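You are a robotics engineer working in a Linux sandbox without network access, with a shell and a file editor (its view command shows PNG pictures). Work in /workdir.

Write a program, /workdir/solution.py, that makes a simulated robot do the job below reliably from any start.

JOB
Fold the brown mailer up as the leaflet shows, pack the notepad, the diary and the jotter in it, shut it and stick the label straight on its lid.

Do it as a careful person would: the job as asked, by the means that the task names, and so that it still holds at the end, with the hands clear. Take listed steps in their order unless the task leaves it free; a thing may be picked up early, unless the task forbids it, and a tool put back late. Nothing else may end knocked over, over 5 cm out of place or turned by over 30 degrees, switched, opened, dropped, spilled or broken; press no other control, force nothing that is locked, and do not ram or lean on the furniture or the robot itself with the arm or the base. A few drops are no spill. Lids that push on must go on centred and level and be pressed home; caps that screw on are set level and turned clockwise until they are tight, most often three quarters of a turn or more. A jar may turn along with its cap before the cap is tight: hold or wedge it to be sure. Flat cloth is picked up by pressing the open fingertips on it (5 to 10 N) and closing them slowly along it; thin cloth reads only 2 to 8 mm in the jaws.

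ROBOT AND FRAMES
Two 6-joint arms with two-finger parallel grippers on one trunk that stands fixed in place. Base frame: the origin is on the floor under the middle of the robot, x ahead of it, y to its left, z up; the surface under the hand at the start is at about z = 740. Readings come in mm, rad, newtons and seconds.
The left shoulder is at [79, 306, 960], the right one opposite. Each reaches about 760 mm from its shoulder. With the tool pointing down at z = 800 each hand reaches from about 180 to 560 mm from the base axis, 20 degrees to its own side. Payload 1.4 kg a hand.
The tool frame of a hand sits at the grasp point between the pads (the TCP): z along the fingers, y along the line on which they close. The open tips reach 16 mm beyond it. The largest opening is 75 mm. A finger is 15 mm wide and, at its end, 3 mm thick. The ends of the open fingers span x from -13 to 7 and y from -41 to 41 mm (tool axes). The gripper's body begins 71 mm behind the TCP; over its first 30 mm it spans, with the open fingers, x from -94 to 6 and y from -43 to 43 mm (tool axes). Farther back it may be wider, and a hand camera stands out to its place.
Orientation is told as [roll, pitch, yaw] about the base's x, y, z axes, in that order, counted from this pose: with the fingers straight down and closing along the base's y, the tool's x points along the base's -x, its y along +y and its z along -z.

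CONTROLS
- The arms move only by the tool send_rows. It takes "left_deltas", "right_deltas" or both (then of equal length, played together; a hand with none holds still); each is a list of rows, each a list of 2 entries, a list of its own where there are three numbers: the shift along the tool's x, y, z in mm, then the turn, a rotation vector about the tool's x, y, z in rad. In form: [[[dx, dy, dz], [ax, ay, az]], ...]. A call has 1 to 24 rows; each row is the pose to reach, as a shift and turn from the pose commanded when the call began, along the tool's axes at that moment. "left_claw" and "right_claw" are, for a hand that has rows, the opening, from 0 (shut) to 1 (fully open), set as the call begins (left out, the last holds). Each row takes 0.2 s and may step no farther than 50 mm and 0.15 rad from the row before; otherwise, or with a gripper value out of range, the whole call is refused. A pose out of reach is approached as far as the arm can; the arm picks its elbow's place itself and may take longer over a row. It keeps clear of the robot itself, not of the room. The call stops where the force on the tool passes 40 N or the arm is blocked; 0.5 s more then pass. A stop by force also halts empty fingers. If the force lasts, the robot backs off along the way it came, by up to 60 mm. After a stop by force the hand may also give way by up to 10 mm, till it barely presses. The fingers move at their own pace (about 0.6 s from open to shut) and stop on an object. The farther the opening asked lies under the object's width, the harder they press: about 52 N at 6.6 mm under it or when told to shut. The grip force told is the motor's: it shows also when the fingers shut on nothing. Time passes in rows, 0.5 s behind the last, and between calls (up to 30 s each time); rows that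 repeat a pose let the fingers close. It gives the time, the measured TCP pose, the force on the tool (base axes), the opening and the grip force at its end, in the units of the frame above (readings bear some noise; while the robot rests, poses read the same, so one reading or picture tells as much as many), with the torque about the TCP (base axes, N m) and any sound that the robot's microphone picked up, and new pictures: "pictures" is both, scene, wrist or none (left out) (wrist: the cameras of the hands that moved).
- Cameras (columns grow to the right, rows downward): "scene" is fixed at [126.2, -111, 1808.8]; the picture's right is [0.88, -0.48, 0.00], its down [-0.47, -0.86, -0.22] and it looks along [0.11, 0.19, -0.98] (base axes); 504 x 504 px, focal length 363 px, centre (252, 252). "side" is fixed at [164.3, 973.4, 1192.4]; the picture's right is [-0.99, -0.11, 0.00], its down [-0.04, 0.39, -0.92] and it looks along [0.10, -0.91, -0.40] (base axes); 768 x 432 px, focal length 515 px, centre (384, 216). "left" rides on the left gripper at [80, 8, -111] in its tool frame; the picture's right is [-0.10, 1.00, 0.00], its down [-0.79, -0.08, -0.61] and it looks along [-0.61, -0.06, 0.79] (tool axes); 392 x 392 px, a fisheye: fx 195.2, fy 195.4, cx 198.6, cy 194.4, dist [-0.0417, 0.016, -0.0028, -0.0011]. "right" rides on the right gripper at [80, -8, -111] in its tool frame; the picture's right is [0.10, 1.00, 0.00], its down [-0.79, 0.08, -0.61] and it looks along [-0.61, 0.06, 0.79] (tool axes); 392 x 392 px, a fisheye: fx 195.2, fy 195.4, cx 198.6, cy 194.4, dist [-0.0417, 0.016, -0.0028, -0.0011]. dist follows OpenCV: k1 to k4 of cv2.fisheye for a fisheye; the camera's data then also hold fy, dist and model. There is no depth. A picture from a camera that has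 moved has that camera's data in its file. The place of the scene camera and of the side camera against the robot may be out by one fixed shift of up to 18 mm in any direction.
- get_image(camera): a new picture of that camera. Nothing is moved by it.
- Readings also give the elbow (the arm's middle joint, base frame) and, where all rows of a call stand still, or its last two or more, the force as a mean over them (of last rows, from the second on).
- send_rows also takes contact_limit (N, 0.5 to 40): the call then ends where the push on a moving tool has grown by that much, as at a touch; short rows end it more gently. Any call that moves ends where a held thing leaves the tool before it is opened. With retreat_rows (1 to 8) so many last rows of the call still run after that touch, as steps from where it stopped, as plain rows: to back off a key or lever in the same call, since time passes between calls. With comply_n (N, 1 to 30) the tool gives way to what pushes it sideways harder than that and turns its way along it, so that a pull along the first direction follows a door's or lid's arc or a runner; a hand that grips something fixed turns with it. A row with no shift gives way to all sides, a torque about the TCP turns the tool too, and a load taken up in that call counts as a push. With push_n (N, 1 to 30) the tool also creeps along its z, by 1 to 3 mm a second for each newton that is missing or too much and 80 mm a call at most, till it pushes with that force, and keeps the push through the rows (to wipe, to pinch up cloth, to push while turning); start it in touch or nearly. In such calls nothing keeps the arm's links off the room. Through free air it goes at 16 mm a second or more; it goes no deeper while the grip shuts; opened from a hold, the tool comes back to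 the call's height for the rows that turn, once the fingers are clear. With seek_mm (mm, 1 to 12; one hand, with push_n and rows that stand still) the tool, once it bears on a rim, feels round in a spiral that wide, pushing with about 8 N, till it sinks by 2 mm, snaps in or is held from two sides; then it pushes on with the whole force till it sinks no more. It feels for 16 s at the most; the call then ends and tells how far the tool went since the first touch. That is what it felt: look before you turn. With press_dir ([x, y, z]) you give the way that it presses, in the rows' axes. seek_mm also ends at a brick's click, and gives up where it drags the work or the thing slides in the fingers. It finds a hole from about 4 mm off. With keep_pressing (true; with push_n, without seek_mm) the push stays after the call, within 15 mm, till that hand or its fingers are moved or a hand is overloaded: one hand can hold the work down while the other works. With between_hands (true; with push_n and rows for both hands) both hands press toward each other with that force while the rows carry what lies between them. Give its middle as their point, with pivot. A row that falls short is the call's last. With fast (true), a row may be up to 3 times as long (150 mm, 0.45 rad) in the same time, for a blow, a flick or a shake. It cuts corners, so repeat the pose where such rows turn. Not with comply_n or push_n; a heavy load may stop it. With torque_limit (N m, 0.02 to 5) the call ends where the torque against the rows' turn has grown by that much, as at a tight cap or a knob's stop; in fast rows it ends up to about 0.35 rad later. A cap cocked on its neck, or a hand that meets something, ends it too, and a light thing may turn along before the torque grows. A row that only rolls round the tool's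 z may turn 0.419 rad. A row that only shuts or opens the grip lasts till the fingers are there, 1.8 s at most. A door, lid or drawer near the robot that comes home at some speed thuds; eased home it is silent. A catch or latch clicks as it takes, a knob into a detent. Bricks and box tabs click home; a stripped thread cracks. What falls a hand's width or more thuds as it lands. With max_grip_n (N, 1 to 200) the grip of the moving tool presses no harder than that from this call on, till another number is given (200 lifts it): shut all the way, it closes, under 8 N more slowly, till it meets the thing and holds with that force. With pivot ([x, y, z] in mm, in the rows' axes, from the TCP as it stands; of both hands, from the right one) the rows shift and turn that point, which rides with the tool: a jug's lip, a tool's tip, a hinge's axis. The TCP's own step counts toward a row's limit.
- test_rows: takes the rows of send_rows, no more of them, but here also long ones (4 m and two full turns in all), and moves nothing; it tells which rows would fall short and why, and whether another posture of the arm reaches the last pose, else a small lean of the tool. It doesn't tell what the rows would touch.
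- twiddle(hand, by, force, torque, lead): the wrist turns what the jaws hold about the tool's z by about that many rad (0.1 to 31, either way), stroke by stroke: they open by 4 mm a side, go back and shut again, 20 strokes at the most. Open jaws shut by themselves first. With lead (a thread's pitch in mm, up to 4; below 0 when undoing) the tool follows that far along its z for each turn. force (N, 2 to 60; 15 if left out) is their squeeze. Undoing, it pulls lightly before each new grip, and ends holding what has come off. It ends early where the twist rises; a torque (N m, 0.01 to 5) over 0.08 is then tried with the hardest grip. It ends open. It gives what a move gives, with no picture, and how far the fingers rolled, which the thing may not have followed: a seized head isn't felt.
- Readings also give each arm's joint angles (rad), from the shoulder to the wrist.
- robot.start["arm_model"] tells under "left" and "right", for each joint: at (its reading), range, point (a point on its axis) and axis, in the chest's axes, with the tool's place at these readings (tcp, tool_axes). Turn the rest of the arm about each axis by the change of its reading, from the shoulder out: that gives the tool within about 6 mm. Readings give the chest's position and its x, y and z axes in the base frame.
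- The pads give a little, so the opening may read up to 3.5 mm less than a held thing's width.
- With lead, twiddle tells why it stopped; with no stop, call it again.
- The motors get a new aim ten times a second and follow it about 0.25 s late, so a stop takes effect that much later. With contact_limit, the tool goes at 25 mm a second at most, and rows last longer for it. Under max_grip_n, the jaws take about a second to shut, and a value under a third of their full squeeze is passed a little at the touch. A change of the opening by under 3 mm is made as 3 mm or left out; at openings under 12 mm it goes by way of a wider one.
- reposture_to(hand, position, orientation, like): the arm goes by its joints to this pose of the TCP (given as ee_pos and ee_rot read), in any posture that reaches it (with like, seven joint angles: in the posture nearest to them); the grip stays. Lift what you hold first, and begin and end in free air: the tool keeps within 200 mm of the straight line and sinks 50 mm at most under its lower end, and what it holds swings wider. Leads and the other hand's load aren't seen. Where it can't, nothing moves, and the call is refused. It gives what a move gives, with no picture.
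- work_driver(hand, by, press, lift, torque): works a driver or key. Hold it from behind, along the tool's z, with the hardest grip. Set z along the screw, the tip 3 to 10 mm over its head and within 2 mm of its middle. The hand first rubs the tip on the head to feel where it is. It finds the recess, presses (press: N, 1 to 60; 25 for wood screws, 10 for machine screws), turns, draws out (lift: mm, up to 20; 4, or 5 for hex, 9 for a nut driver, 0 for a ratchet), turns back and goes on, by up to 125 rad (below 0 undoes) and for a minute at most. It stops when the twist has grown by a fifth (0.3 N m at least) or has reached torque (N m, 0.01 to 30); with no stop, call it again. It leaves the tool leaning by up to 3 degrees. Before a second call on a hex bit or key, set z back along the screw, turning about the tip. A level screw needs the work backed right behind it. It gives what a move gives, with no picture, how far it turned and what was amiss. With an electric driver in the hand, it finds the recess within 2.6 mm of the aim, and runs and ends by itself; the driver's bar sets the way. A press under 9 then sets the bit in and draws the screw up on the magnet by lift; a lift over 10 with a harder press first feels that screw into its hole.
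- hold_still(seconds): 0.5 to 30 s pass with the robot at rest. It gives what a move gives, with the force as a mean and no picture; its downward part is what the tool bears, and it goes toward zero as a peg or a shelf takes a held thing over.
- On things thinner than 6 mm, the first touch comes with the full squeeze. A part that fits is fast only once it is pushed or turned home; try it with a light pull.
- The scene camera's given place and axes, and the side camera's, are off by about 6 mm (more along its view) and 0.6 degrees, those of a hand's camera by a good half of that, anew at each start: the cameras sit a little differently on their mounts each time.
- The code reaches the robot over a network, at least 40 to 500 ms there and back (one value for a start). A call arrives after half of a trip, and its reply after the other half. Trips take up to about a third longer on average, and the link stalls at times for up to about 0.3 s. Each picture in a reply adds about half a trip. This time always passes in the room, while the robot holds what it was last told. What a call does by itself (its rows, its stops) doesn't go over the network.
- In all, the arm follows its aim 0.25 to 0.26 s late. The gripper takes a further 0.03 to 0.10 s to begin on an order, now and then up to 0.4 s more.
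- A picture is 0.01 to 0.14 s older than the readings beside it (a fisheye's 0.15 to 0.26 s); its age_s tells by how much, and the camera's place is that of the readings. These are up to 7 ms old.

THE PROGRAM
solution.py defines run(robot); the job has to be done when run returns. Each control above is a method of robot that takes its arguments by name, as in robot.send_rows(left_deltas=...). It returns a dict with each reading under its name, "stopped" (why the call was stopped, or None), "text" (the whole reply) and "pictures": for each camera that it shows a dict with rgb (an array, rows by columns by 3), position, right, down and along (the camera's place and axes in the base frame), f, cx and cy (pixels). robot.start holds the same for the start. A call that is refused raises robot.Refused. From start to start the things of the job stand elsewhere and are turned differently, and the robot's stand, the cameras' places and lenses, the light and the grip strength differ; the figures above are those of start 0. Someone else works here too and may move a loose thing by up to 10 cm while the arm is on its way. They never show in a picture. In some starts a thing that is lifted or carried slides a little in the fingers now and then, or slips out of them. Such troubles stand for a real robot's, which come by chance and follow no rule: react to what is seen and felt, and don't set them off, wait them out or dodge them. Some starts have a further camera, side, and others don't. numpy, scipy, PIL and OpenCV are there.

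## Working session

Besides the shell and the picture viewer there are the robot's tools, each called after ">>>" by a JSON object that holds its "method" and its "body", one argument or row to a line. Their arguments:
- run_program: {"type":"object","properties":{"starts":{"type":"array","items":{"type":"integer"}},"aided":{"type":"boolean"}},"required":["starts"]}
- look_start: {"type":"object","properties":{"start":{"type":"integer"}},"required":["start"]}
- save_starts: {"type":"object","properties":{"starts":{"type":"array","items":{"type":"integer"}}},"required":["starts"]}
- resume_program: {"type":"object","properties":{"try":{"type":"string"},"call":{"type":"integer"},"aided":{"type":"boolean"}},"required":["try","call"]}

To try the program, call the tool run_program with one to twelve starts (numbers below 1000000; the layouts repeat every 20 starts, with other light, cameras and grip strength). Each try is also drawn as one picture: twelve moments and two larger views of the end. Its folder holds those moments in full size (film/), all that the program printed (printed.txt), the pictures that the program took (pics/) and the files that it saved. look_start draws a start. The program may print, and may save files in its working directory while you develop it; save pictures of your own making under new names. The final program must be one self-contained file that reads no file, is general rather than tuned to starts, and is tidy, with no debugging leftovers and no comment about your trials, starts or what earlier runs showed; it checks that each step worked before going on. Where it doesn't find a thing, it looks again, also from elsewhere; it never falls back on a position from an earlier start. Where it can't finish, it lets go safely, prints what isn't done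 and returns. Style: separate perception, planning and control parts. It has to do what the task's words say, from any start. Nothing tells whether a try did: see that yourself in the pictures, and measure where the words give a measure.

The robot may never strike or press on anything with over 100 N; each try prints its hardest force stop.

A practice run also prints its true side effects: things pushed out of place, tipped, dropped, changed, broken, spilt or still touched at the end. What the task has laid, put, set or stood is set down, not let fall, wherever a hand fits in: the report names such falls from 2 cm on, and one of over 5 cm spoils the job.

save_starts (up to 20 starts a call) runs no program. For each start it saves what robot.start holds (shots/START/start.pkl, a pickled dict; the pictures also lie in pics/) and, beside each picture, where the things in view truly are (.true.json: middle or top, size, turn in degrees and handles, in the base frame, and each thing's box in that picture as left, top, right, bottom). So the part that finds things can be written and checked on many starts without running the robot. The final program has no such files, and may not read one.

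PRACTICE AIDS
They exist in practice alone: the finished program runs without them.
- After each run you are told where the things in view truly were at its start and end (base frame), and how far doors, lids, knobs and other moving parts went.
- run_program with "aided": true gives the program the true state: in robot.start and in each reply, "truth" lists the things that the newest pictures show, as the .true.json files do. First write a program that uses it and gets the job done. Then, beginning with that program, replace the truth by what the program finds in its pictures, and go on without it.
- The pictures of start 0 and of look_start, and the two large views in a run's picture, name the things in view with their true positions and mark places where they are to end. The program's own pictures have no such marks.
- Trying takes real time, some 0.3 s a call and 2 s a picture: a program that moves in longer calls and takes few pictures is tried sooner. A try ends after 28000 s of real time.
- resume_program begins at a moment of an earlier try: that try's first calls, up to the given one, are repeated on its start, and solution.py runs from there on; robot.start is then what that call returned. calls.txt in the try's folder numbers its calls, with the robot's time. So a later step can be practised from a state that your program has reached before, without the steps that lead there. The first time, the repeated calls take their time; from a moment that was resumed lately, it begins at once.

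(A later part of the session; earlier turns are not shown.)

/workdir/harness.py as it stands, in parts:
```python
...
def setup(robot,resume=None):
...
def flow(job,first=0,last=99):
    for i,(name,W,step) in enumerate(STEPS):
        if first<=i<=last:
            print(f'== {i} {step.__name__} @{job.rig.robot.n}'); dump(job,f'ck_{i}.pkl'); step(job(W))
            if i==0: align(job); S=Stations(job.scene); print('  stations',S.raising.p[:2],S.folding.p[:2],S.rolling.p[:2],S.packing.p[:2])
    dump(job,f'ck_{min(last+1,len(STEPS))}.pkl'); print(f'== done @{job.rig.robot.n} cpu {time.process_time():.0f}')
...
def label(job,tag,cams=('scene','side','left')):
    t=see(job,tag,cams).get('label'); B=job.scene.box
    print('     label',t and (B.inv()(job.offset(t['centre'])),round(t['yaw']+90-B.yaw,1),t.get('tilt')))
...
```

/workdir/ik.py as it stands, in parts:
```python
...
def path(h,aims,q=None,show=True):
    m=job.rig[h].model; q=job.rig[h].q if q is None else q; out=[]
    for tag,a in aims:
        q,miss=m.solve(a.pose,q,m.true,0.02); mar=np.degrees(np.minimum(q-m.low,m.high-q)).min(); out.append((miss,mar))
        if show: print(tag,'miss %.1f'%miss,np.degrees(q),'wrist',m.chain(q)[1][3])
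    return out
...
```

```bash
cd /workdir && ./lg 113 70 | sed -E 's/l \[.*\| r/r/' | cut -c1-220
```

```text
#### 113_start4
resumed at 391 off 0.4
== 10 shut @391
 [397] travel r [19 -189 230] e[-1 1 0] F[1 -1 1] w54
 [398] travel (360,-4,-1)
 [399] swing_lid_down r [45 -10 236] e[-2 0 1] F[-8 -5 -4] w54
 [400] swing_lid_down (360,-4,-1)
 [401] swing_lid_down r [17 -15 152] e[-5 -5 -4] F[-3 0 6] w54
 [402] swing_lid_down (360,-4,-1) lid=4 tuck=116
 [403] swing_lid_down/shut: stopped in row 7 (right hand): the held thing left the tool; the commanded pose is now the measured one
 [404] swing_lid_down r [-44 -15 61] e[3 -5 -1] F[-3 0 6] w42
 [405] swing_lid_down (361,-4,-1) Li=94 Lt=86 lid=77
 [405] swing_lid_down r [-44 -15 61] e[3 -5 -1] F[-3 0 6] w42
 [406] swing_lid_down (361,-4,-1)
 [407] swing_lid_down r [-9 -17 64] e[1 -7 -8] F[-1 -2 3] w50
 [408] swing_lid_down (360,-4,-1) lid=86 tuck=94
 [409] swing_lid_down r [-8 -19 55] e[3 -9 -7] F[-1 -0 15] w75
 [410] swing_lid_down (360,-4,-1) lid=91 tuck=89
 [411] lift_off r [-10 -12 150] e[1 -2 -2] F[2 2 -2] w75
 [412] lift_off (360,-4,-1)
 [418] loc shut (361,-4,-1)
== 11 stick @418
 [432] loc lay (361,-4,-1)
== done @464 cpu 6
 [467] end (358,-4,-1) ERR(3,-0,0)
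 label (array([ -7., -18., 59.]), np.float64(-0.1), 2)
END
```

View /workdir/runs/113_start4/film.png

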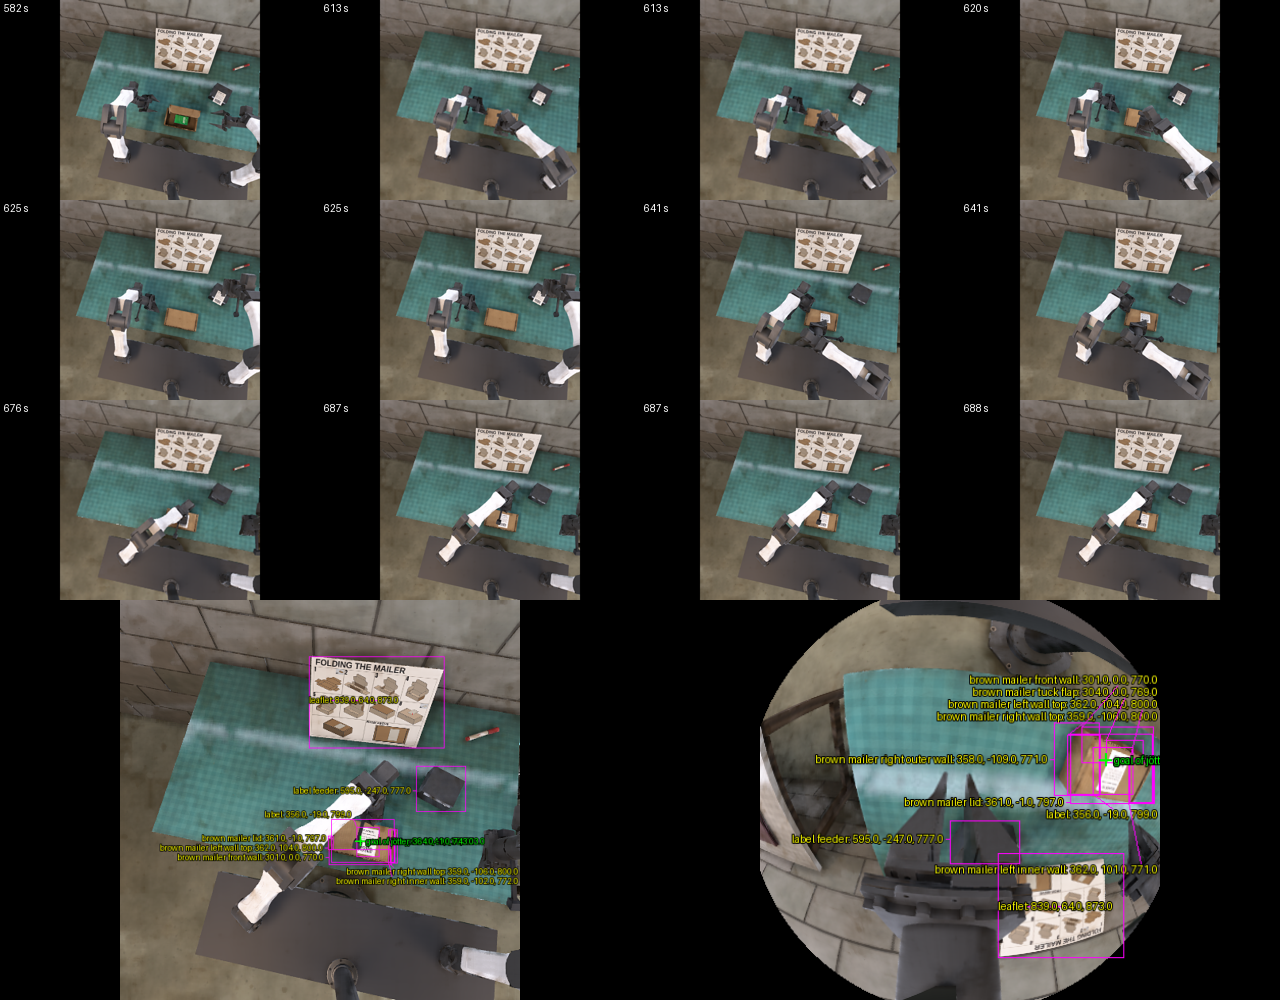

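```bash
cd /workdir; cat src/e_planning.py; cat src/i_packer.py
```

```text
# =============================================================================
# Planning
# =============================================================================

class Block:
    """A box-shaped part of space, by the pose of its middle and its size."""

    def __init__(self, pose, size):
        self.inverse, self.half = pose.inv(), np.asarray(size) / 2

    def distance(self, points):
        """How far each point is outside it; negative inside."""
        beyond = np.abs(self.inverse(points)) - self.half
        return np.linalg.norm(beyond.clip(0), axis=-1) + beyond.max(-1).clip(max=0)


def patch(near, far, right, left):
    """A rectangle of table in the mailer's frame, with all that is above it."""
    return Block(Pose(((near + far) / 2, (right + left) / 2, 0)), (far - near, left - right, 2000))


ROBOT_PLATE = Block(Pose((0, 0, 830)), (330, 900, 60))
BLANK_PATCHES = [patch(-117, 117, -160, 160), patch(-59, 59, -231, 231), patch(117, 231, -146, 146),
                 patch(231, 284, -92, 92)]
# Where the left hand comes lower than a book's top, and where the right hand comes lower than the feeder's.
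SPATULA_PATCHES = [patch(60, 240, 0, 215)]
FOLDING_PATCHES = [patch(-120, 0, -160, 0), patch(-85, 0, -200, 0), patch(-55, 25, -283, 0), patch(0, 195, -252, 0)]
BOX_PATCHES = [patch(-70, 120, -160, 0)]


def footprint(pose, size):
    return laid(pose, outline_samples(rectangle(size), 12.0)[0])


def clearance(patches, poses, points):
    """How far a set of points (or each of many sets) stays from patches that ride through these poses."""
    return np.min([p.distance(pose.inv()(points)).min(-1) for pose in poses for p in patches], axis=0)


def sweep(*poses):
    return [a.toward(b, share) for a, b in zip(poses, poses[1:]) for share in np.linspace(0, 1, 6)]


def hand_points(opening):
    """Points on the gripper and its camera, in the tool's frame."""
    finger = ((5, 16, 3), (-9, 16, 3), (5, 0, 8), (-20, 0, 8), (-40, -20, 13), (-65, -40, 19), (-94, -55, 23), (5, -55, 23))
    points = [(x, side * (opening / 2 + y), z) for x, z, thick in finger for y in (0, thick) for side in (1, -1)]
    points += [(x, y, z) for x in (-94, -44, 6) for y in (-43, 43) for z in (-71, -88)]
    points += [(x, y, z) for x in (-75, -17) for y in (-25, 25) for z in (-140, -190)]
    points += [(x, y, z) for x in (68, 103) for y in (-26, 26) for z in (-100, -136)]
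    return np.array(points, float)


def feasible(model, aims, opening, obstacles=(), margin=4.0):
    """Whether the arm can take all these aims, its hand clear of the robot and of the obstacles."""
    points = np.vstack([aim.pose(hand_points(opening)) for aim in aims])
    return (min(block.distance(points).min() for block in (ROBOT_PLATE, *obstacles)) > margin
            and all(model.reach(aim) is not None for aim in aims))


class Stations:
    """Where the mailer stands for each stage: in easy reach of both hands and clear of the feeder and the leaflet."""

    def __init__(self, scene):
        self.feeder, self.table = footprint(scene.feeder, FEEDER), scene.table
        self.folding = self._beside_feeder(390, 5, FOLDING_PATCHES, 150)
        self.rolling = self._beside_feeder(400, -3, BOX_PATCHES, 80)
        self.packing = self._beside_feeder(360, 0, BOX_PATCHES, 80)
        for x in range(335, 304, -5):
            self.raising = self._beside_feeder(x, 5, BLANK_PATCHES, 130, self.folding)
            if self._far_room([self.raising]) > 12:
                break

    def _beside_feeder(self, x, yaw, patches, limit, then=None):
        for y in range(0, limit + 1, 5):
            pose = on_table(x, y, yaw)
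            if clearance(patches, sweep(pose, then or pose), self.feeder) > 12:
                break
        return pose

    def _far_room(self, poses):
        edge = np.linspace((284, -92), (284, 92), 9)
        return min(self.table.room(laid(pose, edge)).min() for pose in poses)

    def route(self, blank):
        """The poses through which the flat blank is slid to where its walls are raised."""
        def cost(via):
            poses = sweep(blank, via, self.raising)
            tight = max(14 - clearance(BLANK_PATCHES, poses[1:], self.feeder), 0) + max(8 - self._far_room(poses[1:]), 0)
            return 10 * tight + np.linalg.norm(via.p - middle.p) + 2 * abs(via.yaw - middle.yaw)

        middle = blank.toward(self.raising, 0.5)
        return [min((on_table(*middle.p[:2] + (dx, dy), yaw) for dx in (0, -25) for dy in (0, 25, 50)
                     for yaw in (middle.yaw, blank.yaw, self.raising.yaw)), key=cost), self.raising]

    def room_for_books(self, blank, points):
        """How far sets of points are from all that the mailer and the hands will pass over."""
        poses = sweep(blank, *self.route(blank), self.folding, self.rolling)
        return np.minimum(clearance(BLANK_PATCHES, poses, points),
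                          clearance(SPATULA_PATCHES, [self.raising, self.folding], points))


# ---- Books -------------------------------------------------------------------

BOOK_GRIP = TIP - (5, 0, 0)


def book_block(pose):
    return Block(pose @ Pose((0, 0, -BOOK[2] / 2)), BOOK)


def book_aim(book, lean, height, force=NO_FORCE):
    """The hand astride a book's middle, its fingertips this high over the book's underside."""
    return Aim(book((0, 0, height - BOOK[2])), book.R @ hand_axes(0, lean, 0), force, BOOK_GRIP)


def plan_grasp(model, book, others):
    """The book's pose, turned the way the hand takes it, and the hand's lean; None if it cannot be taken there."""
    turns = sorted((book @ Pose(R=rz(turn)) for turn in (0, 180)), key=lambda pose: abs(wrap(pose.yaw + 45)))
    for lean in (10, 0, 20):
        for pose in turns:
            aims = [book_aim(pose, lean, height) for height in (4, 50, 110)]
            if feasible(model, aims, FULL_OPENING, map(book_block, others)):
                return pose, lean
    return None


def plan_slide(model, book, others, table, room):
    """Where to slide a book so that it is out of the way and easy to take, and how to turn the hand for it.

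    room(points) tells how far sets of points are from what must stay free, at the goal and on the way.
    """
    goals = table_grid(15, (270, 530), (120, 620), book.p[2]).reshape(-1, 3)
    outline = footprint(book, BOOK) - book.p
    at_goal = goals[:, None] + outline
    on_way = np.concatenate([book.p + share * (goals[:, None] - book.p) + outline for share in (0.2, 0.4, 0.6, 0.8)], 1)
    lacking = (24 - room(at_goal, True)).clip(0) + (8 - room(on_way, False)).clip(0) + (25 - table.room(at_goal).min(1)).clip(0)
    for block in map(book_block, others):
        lacking += (36 - block.distance(at_goal - (0, 0, 8)).min(1)).clip(0) / 2
        lacking += (8 - block.distance(on_way - (0, 0, 8)).min(1)).clip(0)
    order = np.argsort(20 * lacking + np.linalg.norm(goals - book.p, axis=1))
    for i in order[:40]:
        if not plan_grasp(model, Pose(goals[i], book.R), others):
            continue
        for turn in ((-20, 15, 0), (0, 30, 0), (0, 45, 0), (-80, 0, 0), (-80, -15, 0)):
            R = hand_axes(*turn)
            if feasible(model, [Aim(p + (0, 0, z), R) for p in (book.p, goals[i]) for z in (0, 50)], 0):
                return goals[i], R, lacking[i]
    return None


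# ---- Label -------------------------------------------------------------------

LABEL_PLACE = Pose((0, -20, 60))        # the label's middle on the shut lid, as the leaflet shows it


class LabelHold:
    """A way for the right hand to hold the label's near end between its pads."""

    TILT = 50

    def __init__(self, flip, swing):
        self.flip, self.swing = flip, swing

    def aim(self, label, along, up, opening=0.0):
        """The lower fingertip at this place on the middle line of a label that lies at this pose."""
        R = label.R @ ry(-self.TILT) @ rx(self.swing) @ hand_axes(90 * self.flip, 0, 0)
        return Aim(label((along, 0, up)), R, point=fingertip(self.flip * opening))


def plan_label(model, scene):
    """A hold in which the label can be both taken and laid, and where the mailer has to stand for it."""
    feeder, box = Block(scene.feeder, FEEDER), scene.box
    holds = [LabelHold(flip, swing) for swing in (0, 15, -15, 30, -30, 45, -45) for flip in (1, -1)]
    holds = [hold for hold in holds if feasible(
        model, [hold.aim(scene.label, *place, 40) for place in ((-60, 40), (-52, -16), (-31, -16), (-40, 70))], 40)
        and feeder.distance(hold.aim(scene.label, -31, -16, 40).pose(hand_points(40))[2:]).min() > -3]
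    moves = [on_table(x, box.p[1] + dy, yaw) for x in (360, 400, 440) for dy in (0, 50, 100) for yaw in (0, 20, 40, 60, -20)]
    moves.sort(key=lambda pose: np.dot(box.gap(pose), (1, 150)))
    for pose in (box, *moves):
        if clearance([patch(-62, 62, -110, 110)], sweep(box, pose), footprint(scene.feeder, FEEDER)) < 12:
            continue
        for hold in holds:
            aims = [hold.aim(pose @ LABEL_PLACE, *place, 14) for place in ((-9, 70), (-30, 7), (-70, 10))]
            if feasible(model, aims, 14, [feeder]):
                return hold, pose
    return None


class Packer(Worker):
    """Slides the books out of the mailer's way and, later, stacks them in it; the left hand does both."""

    def others(self, book, among=BOOKS):
        return [self.scene.books[name] for name in among if name != book]

    def grasp(self, book, among=BOOKS):
        return plan_grasp(self.rig[LEFT].model, self.scene.books[book], self.others(book, among))

    def sight(self, book, pictures=None):
        """Find a book again, searching for it if need be; tells whether it lay where it was thought to be."""
        before = self.scene.books[book]
        found = find_book(pictures, book) if pictures else None
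        for point in (before.p, *((x, y, before.p[2]) for x, y in ((450, 330), (300, 330), (560, 230), (430, 480)))):
            found = found or find_book(self.look_at(LEFT, vec(*point)), book)
        if not found:
            raise Failed(f"the {book} is not found")
        self.scene.books[book] = found
        return np.linalg.norm(found.p - before.p) < 12 and abs(wrap(found.yaw - before.yaw, 180)) < 10

    def make_room(self):
        scene, stations = self.scene, Stations(self.scene)

        def room(points, at_goal=True):
            return stations.room_for_books(self.box, points) if at_goal else clearance(BLANK_PATCHES, [self.box], points)

        for _ in range(10):
            books = [b for b in BOOKS if room(footprint(scene.books[b], BOOK)) < 10 or not self.grasp(b)]
            if not books:
                return
            self.slide_one(books, BOOKS, room)
        raise Failed("the books cannot be got out of the way")

    def slide_one(self, books, among, room):
        """Slide the one of these books that has the freest way."""
        scene = self.scene
        plans = {b: plan_slide(self.rig[LEFT].model, scene.books[b], self.others(b, among), scene.table, room) for b in books}
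        book = min(books, key=lambda b: plans[b][2] if plans[b] else np.inf)
        if not plans[book]:
            raise Failed(f"the {book} is out of reach")
        if not self.sight(book):
            return
        goal, R, _ = plans[book]
        top = Aim(scene.books[book].p, R)
        try:
            self.travel(LEFT, top.shifted((0, 0, 50)), claws={LEFT: 0})
            self.touch({LEFT: top})
            self.press([LEFT], 5)
            self.slide({LEFT: [vec(*goal[:2], self.rig[LEFT].aim.place[2])]})
            self.lift_off([LEFT], 50)
        except Blocked:
            self.back_off(LEFT)
        scene.books[book] = Pose(goal, scene.books[book].R)
        self.sight(book)

    def pack(self):
        for layer, book in enumerate(BOOKS):
            for _ in range(4):
                try:
                    self.stow(self.fetch(book, BOOKS[layer:]), layer)
                except Blocked:
                    self.set_down()
                if self.lies_packed(book, layer):
                    break
            else:
                raise Failed(f"the {book} does not get into the mailer")

    def fetch(self, book, among):
        """Pick a book up; gives the hand's lean."""
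        rig = self.rig
        self.sight(book)
        for _ in range(6):
            grasp = self.grasp(book, among)
            if not grasp:
                self.slide_one([book], among, lambda points, _: clearance([patch(-70, 70, -120, 150)], [self.box], points))
                continue
            self.travel(LEFT, book_aim(*grasp, 110), claws={LEFT: FULL_OPENING})
            if self.sight(book, self.scene.look(LEFT)):
                break
        else:
            raise Failed(f"the {book} cannot be taken")
        pose, lean = grasp
        seen = self.scene.books[book]
        pose = Pose(seen.p, pose.R @ rz(wrap(seen.yaw - pose.yaw, 180)))
        rig.move({LEFT: book_aim(pose, lean, 26)}, rest=1)
        rig.move({LEFT: book_aim(pose, lean, 4)}, speed=30, rest=1)
        rig.grip(LEFT, 0, 6, max_grip_n=45)
        if abs(rig[LEFT].width - BOOK[1]) > 6:
            raise Blocked(f"the {book} is not between the fingers")
        rig.move({LEFT: book_aim(pose, lean, 28)}, speed=60)
        return lean

    def in_box(self, lean, u, v, z, force=NO_FORCE):
        """The hand with a book across the box, tilted so that the gripper keeps off the upright lid."""
        return Aim(self.box((u, v, z)), self.box.R @ ry(-8) @ rz(-90) @ hand_axes(0, lean, 0), force, BOOK_GRIP)

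    def stow(self, lean, layer):
        rig, rest = self.rig, 8 + BOOK[2] * layer
        self.travel(LEFT, self.in_box(lean, -15, 215, 32))
        self.scene.locate()
        rig.move({LEFT: [self.in_box(lean, *place, 76) for place in ((-15, 200), (-15, 60), (-6, 0))]}, speed=150, rest=1)
        rig.move({LEFT: self.in_box(lean, 0, 0, rest + 17)}, speed=80)
        rig.move({LEFT: [self.in_box(lean, 0, 0, rest + 1), self.in_box(lean, 0, 0, rest, (0, 0, -2))]}, speed=25, rest=1)
        rig.grip(LEFT, 63, 2)
        rig.move({LEFT: [self.in_box(lean, 0, 0, rest + 4), self.in_box(lean, -12, 0, 95)]}, speed=80)
        rig.move({LEFT: self.in_box(lean, -20, 20, 125)}, rest=1)

    def set_down(self):
        """After a stop: put a book that is still held down below the hand, and clear the hand."""
        rig, arm = self.rig, self.rig[LEFT]
        with suppress(Blocked):
            if abs(arm.width - BOOK[1]) < 6:
                rig.move({LEFT: arm.aim.shifted((0, 0, TABLE_Z + 2 - arm.aim.place[2]))}, speed=25, contact_limit=8)
        with suppress(Blocked):
            rig.grip(LEFT, 68)
        self.back_off(LEFT)

    def lies_packed(self, book, layer):
        inside = table_grid(6, (-24, 25), (-40, 41), CARD + BOOK[2] * (layer + 1))
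        picture = self.scene.look(LEFT)[0]
        seen = picture.at(cover(picture, book), self.box(inside)).mean()
        self.rig.move({LEFT: self.in_box(0, -25, 215, 130)})
        return seen > 0.3
```

```bash
cd /workdir && cat > solution.py <<'E'
import sys; sys.path.insert(0,'/workdir'); from harness import *
@guard
def run(robot):
    job=setup(robot)
    flow(job); label(job,'end')
E
cp solution.py full.py; cat src/h_folder.py
```

```text
class BoxFolder(Worker):
    """Folds the flat blank up into an open box.

    A crease keeps only about half of the angle that it is bent by, so the panels are overfolded, and one hand
    holds the box while the other works.
    """

    def place_blank(self):
        self.scene.locate()
        stations = Stations(self.scene)
        if not self.stands_at(stations.raising):
            self.repeat("the blank does not slide into place", LEFT, lambda: self.drag(stations.route(self.box), CARD),
                        lambda: self.stands_at(stations.raising), tries=4)

    def raise_back_wall(self):
        def attempt():
            if self.folds["left wing"] < 9:
                self.fold("left wing", 9, LEFT, lambda: self.pry_wing(LEFT), {"left wing": 12}, tries=5)
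            self.swing_lid_up(LEFT)

        self.fold("back", 32, LEFT, attempt, {"back": 45, "left wing": 14, "lid": 0})

    def raise_front_wall(self):
        def attempt():
            self.tip_back(LEFT)
            self.scene.locate({"tilt": 42, "back": self.folds["back"]})
            self.repeat("the front wall is not caught", RIGHT, lambda: self.catch_front_wall(RIGHT),
                        lambda: self.pinches(RIGHT))
            self.bend_front_wall(RIGHT, Stations(self.scene).folding)

        self.fold("front", 40, RIGHT, attempt, {"front": 52, "tilt": 0})
        self.fold("front", 80, LEFT, lambda: self.overfold_front_wall(LEFT),
                  {"front": 90, "left front ear": -41, "right front ear": -41})

    def fold_ears(self):
        for hand in HANDS:
            if hand == RIGHT:
                self.repeat("the front wall is not caught", LEFT, lambda: self.take_front_wall(LEFT),
                            lambda: self.pinches(LEFT), {"front": 90})
                self.lift_off([RIGHT], 90)
                self.rig.move({RIGHT: self.aim(RIGHT, (-40, 200, 130), (20, 5, 20))})
                self.scene.locate({"back": self.folds["back"]})
            for wall in ("front", "back"):
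                ear = f"{hand} {wall} ear"
                self.fold(ear, 60, hand, lambda: self.fold_ear(hand, wall), {ear: 88, wall: self.folds[wall]})

    def fold_right_wall(self):
        self.fold("right outer", 25, RIGHT, lambda: self.raise_side(RIGHT), {"right outer": 40, "back": self.folds["back"]})
        self.hold_floor(RIGHT)
        self.let_go(LEFT)
        self.rig.move({LEFT: self.aim(LEFT, (-30, 180, 170), (-45, 10, 40))})
        self.scene.locate({"back": self.folds["back"]})
        self.repeat("the lid is not caught", LEFT, lambda: self.take_lid(LEFT),
                    lambda: self.pinches(LEFT) and self.folds["back"] > 78, {"back": 88, "lid": 2})
        self.lift_off([RIGHT], 120)
        self.rig.move({RIGHT: [self.aim(RIGHT, place, (0, 10, 42)) for place in ((-25, 200, 150), (-15, 228, 95))]})
        self.scene.locate({"right outer": self.folds["right outer"]})
        self.rig.move({RIGHT: self.aim(RIGHT, (-12, 218, 64), (0, 10, 42))})
        self.lock_side(RIGHT, self.folds["right outer"], 5)
        self.release_lid(LEFT)
        self.scene.locate({"back": 85, "left wing": 0})

    def fold_left_wall(self):
        stations = Stations(self.scene)
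        self.under_flap(LEFT, stations.rolling)
        self.lock_side(LEFT, 30, 0)
        self.let_go(LEFT, 30, 80)
        self.scene.locate({"back": 90})
        self.carry(RIGHT, stations.packing)
        self.let_go(RIGHT, 30, 80)
        self.step_aside(RIGHT)
        self.scene.locate({f"{hand} {crease}": self.folds[f"{hand} {crease}"] for hand in HANDS for crease in ("outer", "inner")})
        if min(self.folds[f"{hand} {crease}"] for hand in HANDS for crease in ("outer", "inner")) < 80:
            raise Failed("a side wall has sprung open")
        self.scene.lock({"front": 90.0, "back": 90.0, **{f"{hand} {crease}": angle for hand in HANDS
                                                         for crease, angle in LOCKED_SIDE.items()}})

    # ---- Back wall -----------------------------------------------------------

    def pry_wing(self, hand):
        """Lift the lid's wing off the table by the friction of one fingertip pushed against its edge."""
        rig, holder, turn = self.rig, OTHER[hand], (0, 5, 15)
        radius, preload, out, up = 48.5, 9.0, vec(0, 1, 0), vec(0, 0, 1)
        rig.move({holder: self.aim(holder, (165, 50, 50), (0, 10, 20)),
                  hand: self.aim(hand, (180, 160, 50), turn, point=OUTER_PAD)}, claws={hand: FULL_OPENING, holder: 0}, rest=1)
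        self.hold(holder, (165, 50, CARD), (0, 10, 20), 22)
        self.scene.locate()
        self.touch({hand: self.aim(hand, (180, 152, 0), turn, point=OUTER_PAD)})
        start = self.here(hand)
        start[1] = 144
        rig.move(self.braced(hand, [self.aim(hand, start, turn, -push * out - 3.5 * up, OUTER_PAD) for push in (5, 5, preload)]),
                 speed=10, rest=1)
        crease, aims = self.here(hand) - radius * out, []
        for rise in np.r_[0, 0, np.cumsum(np.minimum(np.linspace(0.8, 5, 40), 3.0))][:25]:
            _, radial, tangent = rx(min(np.degrees(rise / radius), 55)).T
            aims.append(self.aim(hand, crease + radius * radial, turn,
                                 -preload * radial + 2 * min(rise / 6, 1) * tangent, OUTER_PAD))
        rig.move(self.braced(hand, aims))
        away = self.aim(hand, crease + (radius + 18) * radial, turn, point=OUTER_PAD)
        rig.move(self.braced(hand, [aims[-1].relaxed(), away]), speed=100)
        self.lift_off([holder], 60)

    def on_lid(self, hand, angle, radius, v, turn, moment=0.0, gap=1.5, point=TIP, roll=False):
        """A fingertip on the lid's outer face while the back wall stands at this angle; the hand may roll with it."""
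        radial, _, tangent = ry(-angle).T
        aim = self.aim(hand, vec(59, v, CARD / 2) + radius * radial - gap * tangent, turn, moment / radius * tangent, point)
        aim.R = aim.R @ rz(roll * SIDE[hand] * min(angle, 90))
        return aim

    def swing_lid_up(self, hand):
        """Slip a finger under the raised wing and on under the lid, and swing lid and back wall up together."""
        rig, holder, flat, held = self.rig, OTHER[hand], (0, 0, 60), (-90, 22, 25)
        spot = max(-42, 295 - self.box.p[0]), 0
        rig.move({hand: self.aim(hand, (185, 165, 40), flat, point=OUTER_PAD), holder: self.aim(holder, (*spot, 50), held)},
                 claws={hand: FULL_OPENING, holder: 0})
        self.hold(holder, (*spot, CARD), held, 22)
        rig.move({hand: [self.aim(hand, place, flat, point=OUTER_PAD) for place in ((185, 160, 6), (185, 135, 5))]}, speed=50)
        rig.move(self.braced(hand, [self.aim(hand, (185, v, 5), flat, force, OUTER_PAD) for v, force in (
            (115, (0, -2, 1)), (98, (0, -2.5, 1.5)), (82, (0, -2.5, 1.5)))]), speed=30, rest=1)
        rig.move(self.braced(hand, [
            self.on_lid(hand, angle, radius, v, flat, moment, point=OUTER_PAD, roll=True) for angle, radius, moment, v in (
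                (8, 125, 250, 82), (15, 123, 400, 82), (30, 120, 420, 82), (45, 118, 420, 82), (60, 116, 420, 82),
                (75, 116, 420, 82), (90, 116, 400, 82), (107, 116, 380, 82), (90, 120, 200, 82), (70, 124, 50, 82),
                (50, 128, 0, 82), (42, 128, 0, 175))]), speed=100, rest=1)
        self.lift_off([holder], 60)

    # ---- Front wall ----------------------------------------------------------

    def wall(self, name, angle, tilt=0.0):
        """The frame in which the front or back wall, at this crease angle, stands upright."""
        return panel_poses({name: angle}, tipped(self.box, tilt))[name] @ panel_poses({name: 90})[name].inv()

    def tip_back(self, hand):
        """Press the raised lid down, so that the floor and the front wall rise off the table."""
        turn = (-90, 25, 35)
        self.rig.move({hand: [self.aim(hand, (60, 200, 160), (-45, 10, 45)), self.aim(hand, (0, 170, 175), turn),
                              self.aim(hand, (10, 60, 175), turn)],
                       OTHER[hand]: self.aim(OTHER[hand], (-50, 260, 170), (-90, 20, 15))})
        self.rig.move({hand: [self.on_lid(hand, angle, 175, 60, turn, gap=-4) for angle in (85, 68, 50, 35, 22)]},
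                      speed=120, rest=1)

    def catch_front_wall(self, hand):
        frame, turn = self.wall("front", self.folds["front"], self.folds["tilt"]), (-90, 0, 20)
        self.rig.move({hand: self.aim(hand, (-59, 70, 85), turn, frame=frame)}, claws={hand: 45})
        self.rig.move({hand: self.aim(hand, (-59, 60, 34), turn, frame=frame)}, speed=80, rest=1)
        self.rig.grip(hand, 0, 8, max_grip_n=30)

    def bend_front_wall(self, hand, goal):
        """Crease the pinched front wall by pressing the floor back onto the table, and take the blank to the goal."""
        rig, other, turn, tilt = self.rig, OTHER[hand], (-90, 0, 20), self.folds["tilt"]
        rig.move({other: [self.by(other, rig[other].aim, (0, 60, 40)), self.aim(other, (60, 250, 150), (-60, 10, 40))]})
        rig.move({hand: [self.aim(hand, (-59, 60, 34), turn, (0, 0, -7), frame=self.wall("front", 100 * s, tilt * (1 - s)))
                         for s in (0.2, 0.5, 0.8, 1.0)]}, speed=80, rest=1)
        self.scene.locate({"front": 99, "tilt": 0})
        grip = vec(-59, *self.here(hand)[1:])
        rig.move({hand: [self.aim(hand, grip + (0, 0, 2), turn, frame=self.box.toward(goal, s)) for s in (0, 0.5, 1)]
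                  + [self.aim(hand, grip, turn, (0, 0, -3), frame=goal)]}, speed=80, rest=1)
        self.scene.box = goal
        self.scene.locate({"front": 90})
        rig.move({hand: self.aim(hand, grip, turn, (0, 0, -2), frame=self.wall("front", 60))})
        self.let_go(hand)

    def overfold_front_wall(self, hand):
        """Press the front wall nearly flat, so that it springs back to upright; the other hand stays on the floor."""
        rig, holder, held, turn = self.rig, OTHER[hand], (-90, 0, 42), (0, 0, 25)

        def on(angle, moment=0.0, gap=2.0):
            backward, _, tangent = ry(angle).T
            return self.aim(hand, vec(-59, 20, CARD / 2) - 47 * backward - gap * tangent, turn,
                            moment / 47 * (tangent + 0.3 * backward))

        over = [self.aim(hand, (-90, 130, 150), turn), self.aim(hand, (-120, 40, 100), turn)]
        if rig[holder].aim.force.any():
            rig.move({hand: over}, claws={hand: 0})
        else:
            rig.move({holder: [self.aim(holder, (-10, 80, 90), held), self.aim(holder, (25, 55, 50), held)], hand: over},
                     claws=dict.fromkeys(HANDS, 0))
            self.hold(holder, (25, 55, CARD), held, 22)
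        rig.move({hand: self.aim(hand, (-120, 20, 42), turn)})
        rig.move(self.braced(hand, [on(*step) for step in (
            (60, 0, 20), (75, 200, 14), (90, 400, 12), (110, 450, 9), (130, 500, 5), (145, 750), (157, 1050),
            (164, 1300))]), speed=80, rest=2)
        rig.move(self.braced(hand, [on(*step) for step in (
            (160, 600), (145, 400, 3), (125, 250, 5), (105, 80, 10), (90, 0, 25), (90, 0, 45))]), speed=80)
        rig.move({hand: self.aim(hand, (-100, 90, 100), (20, 0, 15))})

    def on_front_wall(self, hand, angle, force=NO_FORCE, rise=0.0, at=(36, 34)):
        return self.aim(hand, (-59, at[0], at[1] + rise), (-90, 0, 42), force, frame=self.wall("front", angle))

    def take_front_wall(self, hand):
        rig, angle = self.rig, self.folds["front"]
        rig.move({hand: [self.aim(hand, (-40, 130, 130), (-45, 10, 35)), self.on_front_wall(hand, angle, rise=50)]},
                 claws={hand: 30})
        rig.move({hand: self.on_front_wall(hand, angle)}, speed=80, rest=1)
        rig.grip(hand, 0, 7, max_grip_n=45)
        rig.move({hand: [self.on_front_wall(hand, angle, (0, 0, -8)), self.on_front_wall(hand, 90, (0, 0, -8))]}, rest=1)

    # ---- Ears ----------------------------------------------------------------

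    def on_ear(self, hand, wall, angle, push=0.0):
        """A fingertip on the outer face of the ear of the front or back wall."""
        s, t = (1 if wall == "back" else -1), np.radians(angle)
        radial, tangent = vec(-s * np.sin(t), np.cos(t), 0), vec(-s * np.cos(t), -np.sin(t), 0)
        lean = self.box.inv() @ self.wall(wall, self.folds[wall] - np.interp(angle, (90, 170), (0, 3.5 + 3.5 * s)))
        if wall == "back":
            turn = (0, np.interp(angle, (0, 95, 120), (10, 20, 22)), np.interp(angle, (20, 70, 160), (45, 38, 15)))
            gap = np.interp(angle, (0, 90, 150), (6, 2, 6))
        else:
            turn = (50, np.interp(angle, (-40, 0), (0, 5)), np.interp(angle, (-40, 95), (10, 25)))
            gap = 5
        return self.aim(hand, lean(vec(59 * s, 105, 32) + 39 * radial - gap * tangent), turn, push * lean.R @ tangent)

    def fold_ear(self, hand, wall):
        start = min(self.folds[f"{hand} {wall} ear"], 0.0)
        if wall == "back":
            lean = self.box.inv() @ self.wall(wall, self.folds[wall])
            behind = [np.maximum(lean(place), (0, 0, 5.5)) for place in ((80, 144, 76), (78, 144, 40))]
            behind = [self.aim(hand, place, (0, 12, 45)) for place in behind]
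            approach = [self.by(hand, behind[0], shift) for shift in ((-10, 45, 110), (0, 36, 36))]
        else:
            behind = [self.on_ear(hand, wall, start - 22)]
            approach = [self.by(hand, behind[0], (0, 0, 70))]
        swing = [self.on_ear(hand, wall, angle, np.interp(angle - start, (0, 30, 100, 170), (0, 1.0, 1.6, 2.2)))
                 for angle in np.linspace(start, 176 if wall == "back" else 160, 9)]
        self.rig.move({hand: approach}, claws={hand: 0})
        self.rig.move({hand: behind + swing}, speed=100, rest=1)
        back = [self.on_ear(hand, wall, angle) for angle in (145, 125, 105, 85, 65)]
        self.rig.move({hand: back + [self.by(hand, back[-1], (0, 30, 70))]}, speed=100, rest=1)

    # ---- Side walls ----------------------------------------------------------

    def on_side(self, hand, angles, radius, u, turn, moment=0.0, drag=0.0, gap=4.5, point=TIP):
        """A fingertip on the inner wall's outer face, at the angles of the side's three creases."""
        place = vec(u, 108.2, CARD / 2)
        for angle, length in zip(np.cumsum(angles), (58.1, 6.9, radius)):
            _, radial, tangent = rx(angle).T
            place = place + length * radial
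        force = moment / (radius + (65 if angles[1] < 10 else 7)) * (tangent + drag * radial)
        return self.aim(hand, place - gap * tangent, turn, force, point)

    def raise_side(self, hand):
        """The other hand lifts the box by its front wall, so that a finger gets under the side flap and swings it up."""
        rig, holder, low = self.rig, OTHER[hand], (0, 8, 37)
        at = self.here(holder)[1:]
        rig.move({holder: self.on_front_wall(holder, 90, at=at)})
        rig.move({hand: [self.aim(hand, (-30, 240, 130), low), self.aim(hand, (-30, 240, 48), low)],
                  holder: self.on_front_wall(holder, 90, (0, 0, 1), rise=75, at=at)}, speed=120, rest=1)
        rig.move({hand: self.aim(hand, (-30, 196, 46), low)}, speed=80)
        swing = [self.on_side(hand, (angle, 0, 0), 34, u, turn, moment) for angle, u, turn, moment in (
            (30, -28, low, 200), (45, -24, low, 220), (65, -20, (0, 14, 40), 260), (88, -15, (0, 20, 35), 330))]
        rig.move({hand: swing[0], holder: self.on_front_wall(holder, 90, rise=-1, at=at)}, speed=80)
        rig.move({hand: swing[0], holder: self.on_front_wall(holder, 90, (0, 0, -18), at=at)}, rest=1)
        rig.move(self.braced(hand, swing), speed=100, rest=1)
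        away = [self.aim(hand, (-22, 235, 85), low), self.aim(hand, (-22, 220, 170), low)]
        rig.move(self.braced(hand, [aim.relaxed() for aim in swing[:0:-1]] + away), rest=1)

    def hold_floor(self, hand):
        turn = (0, 30, 20)
        self.rig.move({hand: [self.aim(hand, (-15, 130, 140), turn), self.aim(hand, (-14, 50, 90), turn)]}, claws={hand: 0})
        self.hold(hand, (-14, 50, CARD), turn, 18)

    def astride_lid(self, hand, angle, radius, v, opening, force=NO_FORCE):
        """The fork about the lid's side edge, its rear finger at the lid's outer face."""
        aim = self.on_lid(hand, angle, radius, v, (0, 0, 60), point=fingertip(opening), roll=True)
        slant = np.interp(self.box.p[1], (30, 150), (0, 22)) * np.interp(angle, (30, 85), (1, 0))
        return Aim(aim.place, rz(slant) @ aim.R, self.box.R @ force, aim.point)

    def take_lid(self, hand):
        """Pinch the lid from the side and hold the back wall upright by it."""
        rig, start = self.rig, self.folds["back"] - 9
        rig.move({hand: [self.aim(hand, (60, 200, 170), (-30, 0, 50)), self.astride_lid(hand, start, 122, 175, 56)]},
                 claws={hand: 56})
        rig.move({hand: self.astride_lid(hand, start, 120, 80, 56)}, speed=100)
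        rig.move(self.braced(hand, [self.astride_lid(hand, angle, 108, 80, 56, push * ry(-angle)[:, 2])
                                    for angle, push in ((start + 12, 0.5), (75, 2), (90, 3))]), speed=100)
        rig.move({hand: [self.astride_lid(hand, 90, 108, 80, opening, (-3, 0, 0)) for opening in (28, 3)]},
                 claws={hand: 0}, rest=5, max_grip_n=50)
        rig.move({hand: self.astride_lid(hand, 90, 108, 80, 3, (-5, 0, -22))}, rest=1)

    def release_lid(self, hand):
        """Let the lid go, and on the way out bend its raised wing back out of the side flap's way."""
        rig = self.rig
        rig.move({hand: rig[hand].aim.relaxed()}, rest=1)
        rig.grip(hand, 40)
        aim = rig[hand].aim
        rig.move({hand: [self.by(hand, aim, shift) for shift in ((0, 48, 10), (42, 48, 10), (42, 80, 10))]
                  + [self.aim(hand, (60, 190, 150), (-45, 10, 45))]}, speed=100, rest=1)

    def lock_side(self, hand, start, pull):
        """Swing the side flap up, roll its inner wall over the ears and click its tabs into the floor."""
        rig, finger, upright = self.rig, fingertip(-60), (0, 30, 0)

        def on(angles, radius, turn, *push):
            return self.on_side(hand, angles, radius, -12, turn, *push, point=finger)

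        rig.move(self.braced(hand, [self.on_side(hand, (start, 0, 0), 42, -12, (0, 10, 42), 60),
                                    self.on_side(hand, (62, 0, 0), 30, -12, (0, 20, 42), 180)], 0.6, pull), speed=80)
        rig.move(self.braced(hand, [on((88, 3, 3), 22, (0, 28, 35), 300, 0, 4.5)], 0.6, pull), claws={hand: 60}, rest=1)
        rig.move(self.braced(hand, [
            on((90, 25, 12), 22, (0, 30, 25), 220, 0.3, 4), on((90, 50, 14), 22, (0, 30, 15), 240, 0.3, 3),
            on((90, 75, 16), 20, (0, 30, 5), 250, 0.4, 2), on((90, 90, 20), 18, upright, 260, 0.4, 1.5),
            self.aim(hand, (-8, 75, 32), upright, (0, 2, -3), finger),
            self.aim(hand, (-8, 76, 25), upright, (0, 2, -2), finger)], 0.6, pull), speed=50, rest=1)
        clicks = rig.clicks
        rig.move({hand: self.aim(hand, (-8, 105, 22), upright)}, claws={hand: 0}, rest=5, max_grip_n=200)
        rig.move({hand: self.aim(hand, self.here(hand), upright, (0, 0, -25))}, claws={hand: 0})
        for squeeze in (15, 11, 11):
            if rig.clicks < clicks + 2:
                rig.grip(hand, 0, 4, max_grip_n=squeeze)
        rig.move({hand: rig[hand].aim.shifted(0, (0, 0, -10))}, rest=1)
        if rig.clicks == clicks:
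            raise Failed(f"the {hand} wall does not click into the floor")
        self.scene.lock({f"{hand} {crease}": angle for crease, angle in LOCKED_SIDE.items()})

    def under_flap(self, hand, goal):
        """The other hand tilts the box by its finished wall, so that a finger gets under the flat flap."""
        rig, holder, low, turn = self.rig, OTHER[hand], (0, 10, 45), (0, 25, 0)
        rig.move({holder: rig[holder].aim.relaxed()}, rest=1)
        rig.grip(holder, 25)
        rig.move({holder: self.aim(holder, (-5, 105, 30), turn)}, rest=1)
        rig.grip(holder, 0, 4, max_grip_n=200)
        grip = self.here(holder)

        def held(roll, force=NO_FORCE):
            frame = self.box @ about(vec(0, -110 * SIDE[hand], 0), rx(SIDE[hand] * roll))
            return self.aim(holder, grip, turn, force, frame=frame)

        rig.move({holder: held(0)})
        self.scene.box = goal
        rig.move({holder: [held(0, (0, 0, -2)), held(15, (0, 0, -4))],
                  hand: [self.aim(hand, (-12, 250, 150), low), self.aim(hand, (-12, 245, 50), low)]}, claws={hand: 0}, rest=1)
        rig.move({hand: self.aim(hand, (-12, 198, 46), low)}, speed=80)
        rig.move({hand: self.on_side(hand, (30, 0, 0), 34, -12, low, 200), holder: held(0, (0, 0, -20))}, speed=60, rest=1)

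    def carry(self, hand, goal):
        """Slide the box to the goal by the wall that this hand pinches."""
        arm = self.rig[hand]
        held = self.box.inv() @ Pose(arm.tip(), arm.aim.R)
        aims = [Aim(pose.p + (0, 0, 3), pose.R) for pose in (self.box.toward(goal, s) @ held for s in (0, 0.5, 1))]
        self.rig.move({hand: aims + [aims[-1].shifted((0, 0, -3), (0, 0, -3))]}, speed=80, rest=1)
        self.scene.box = goal
```

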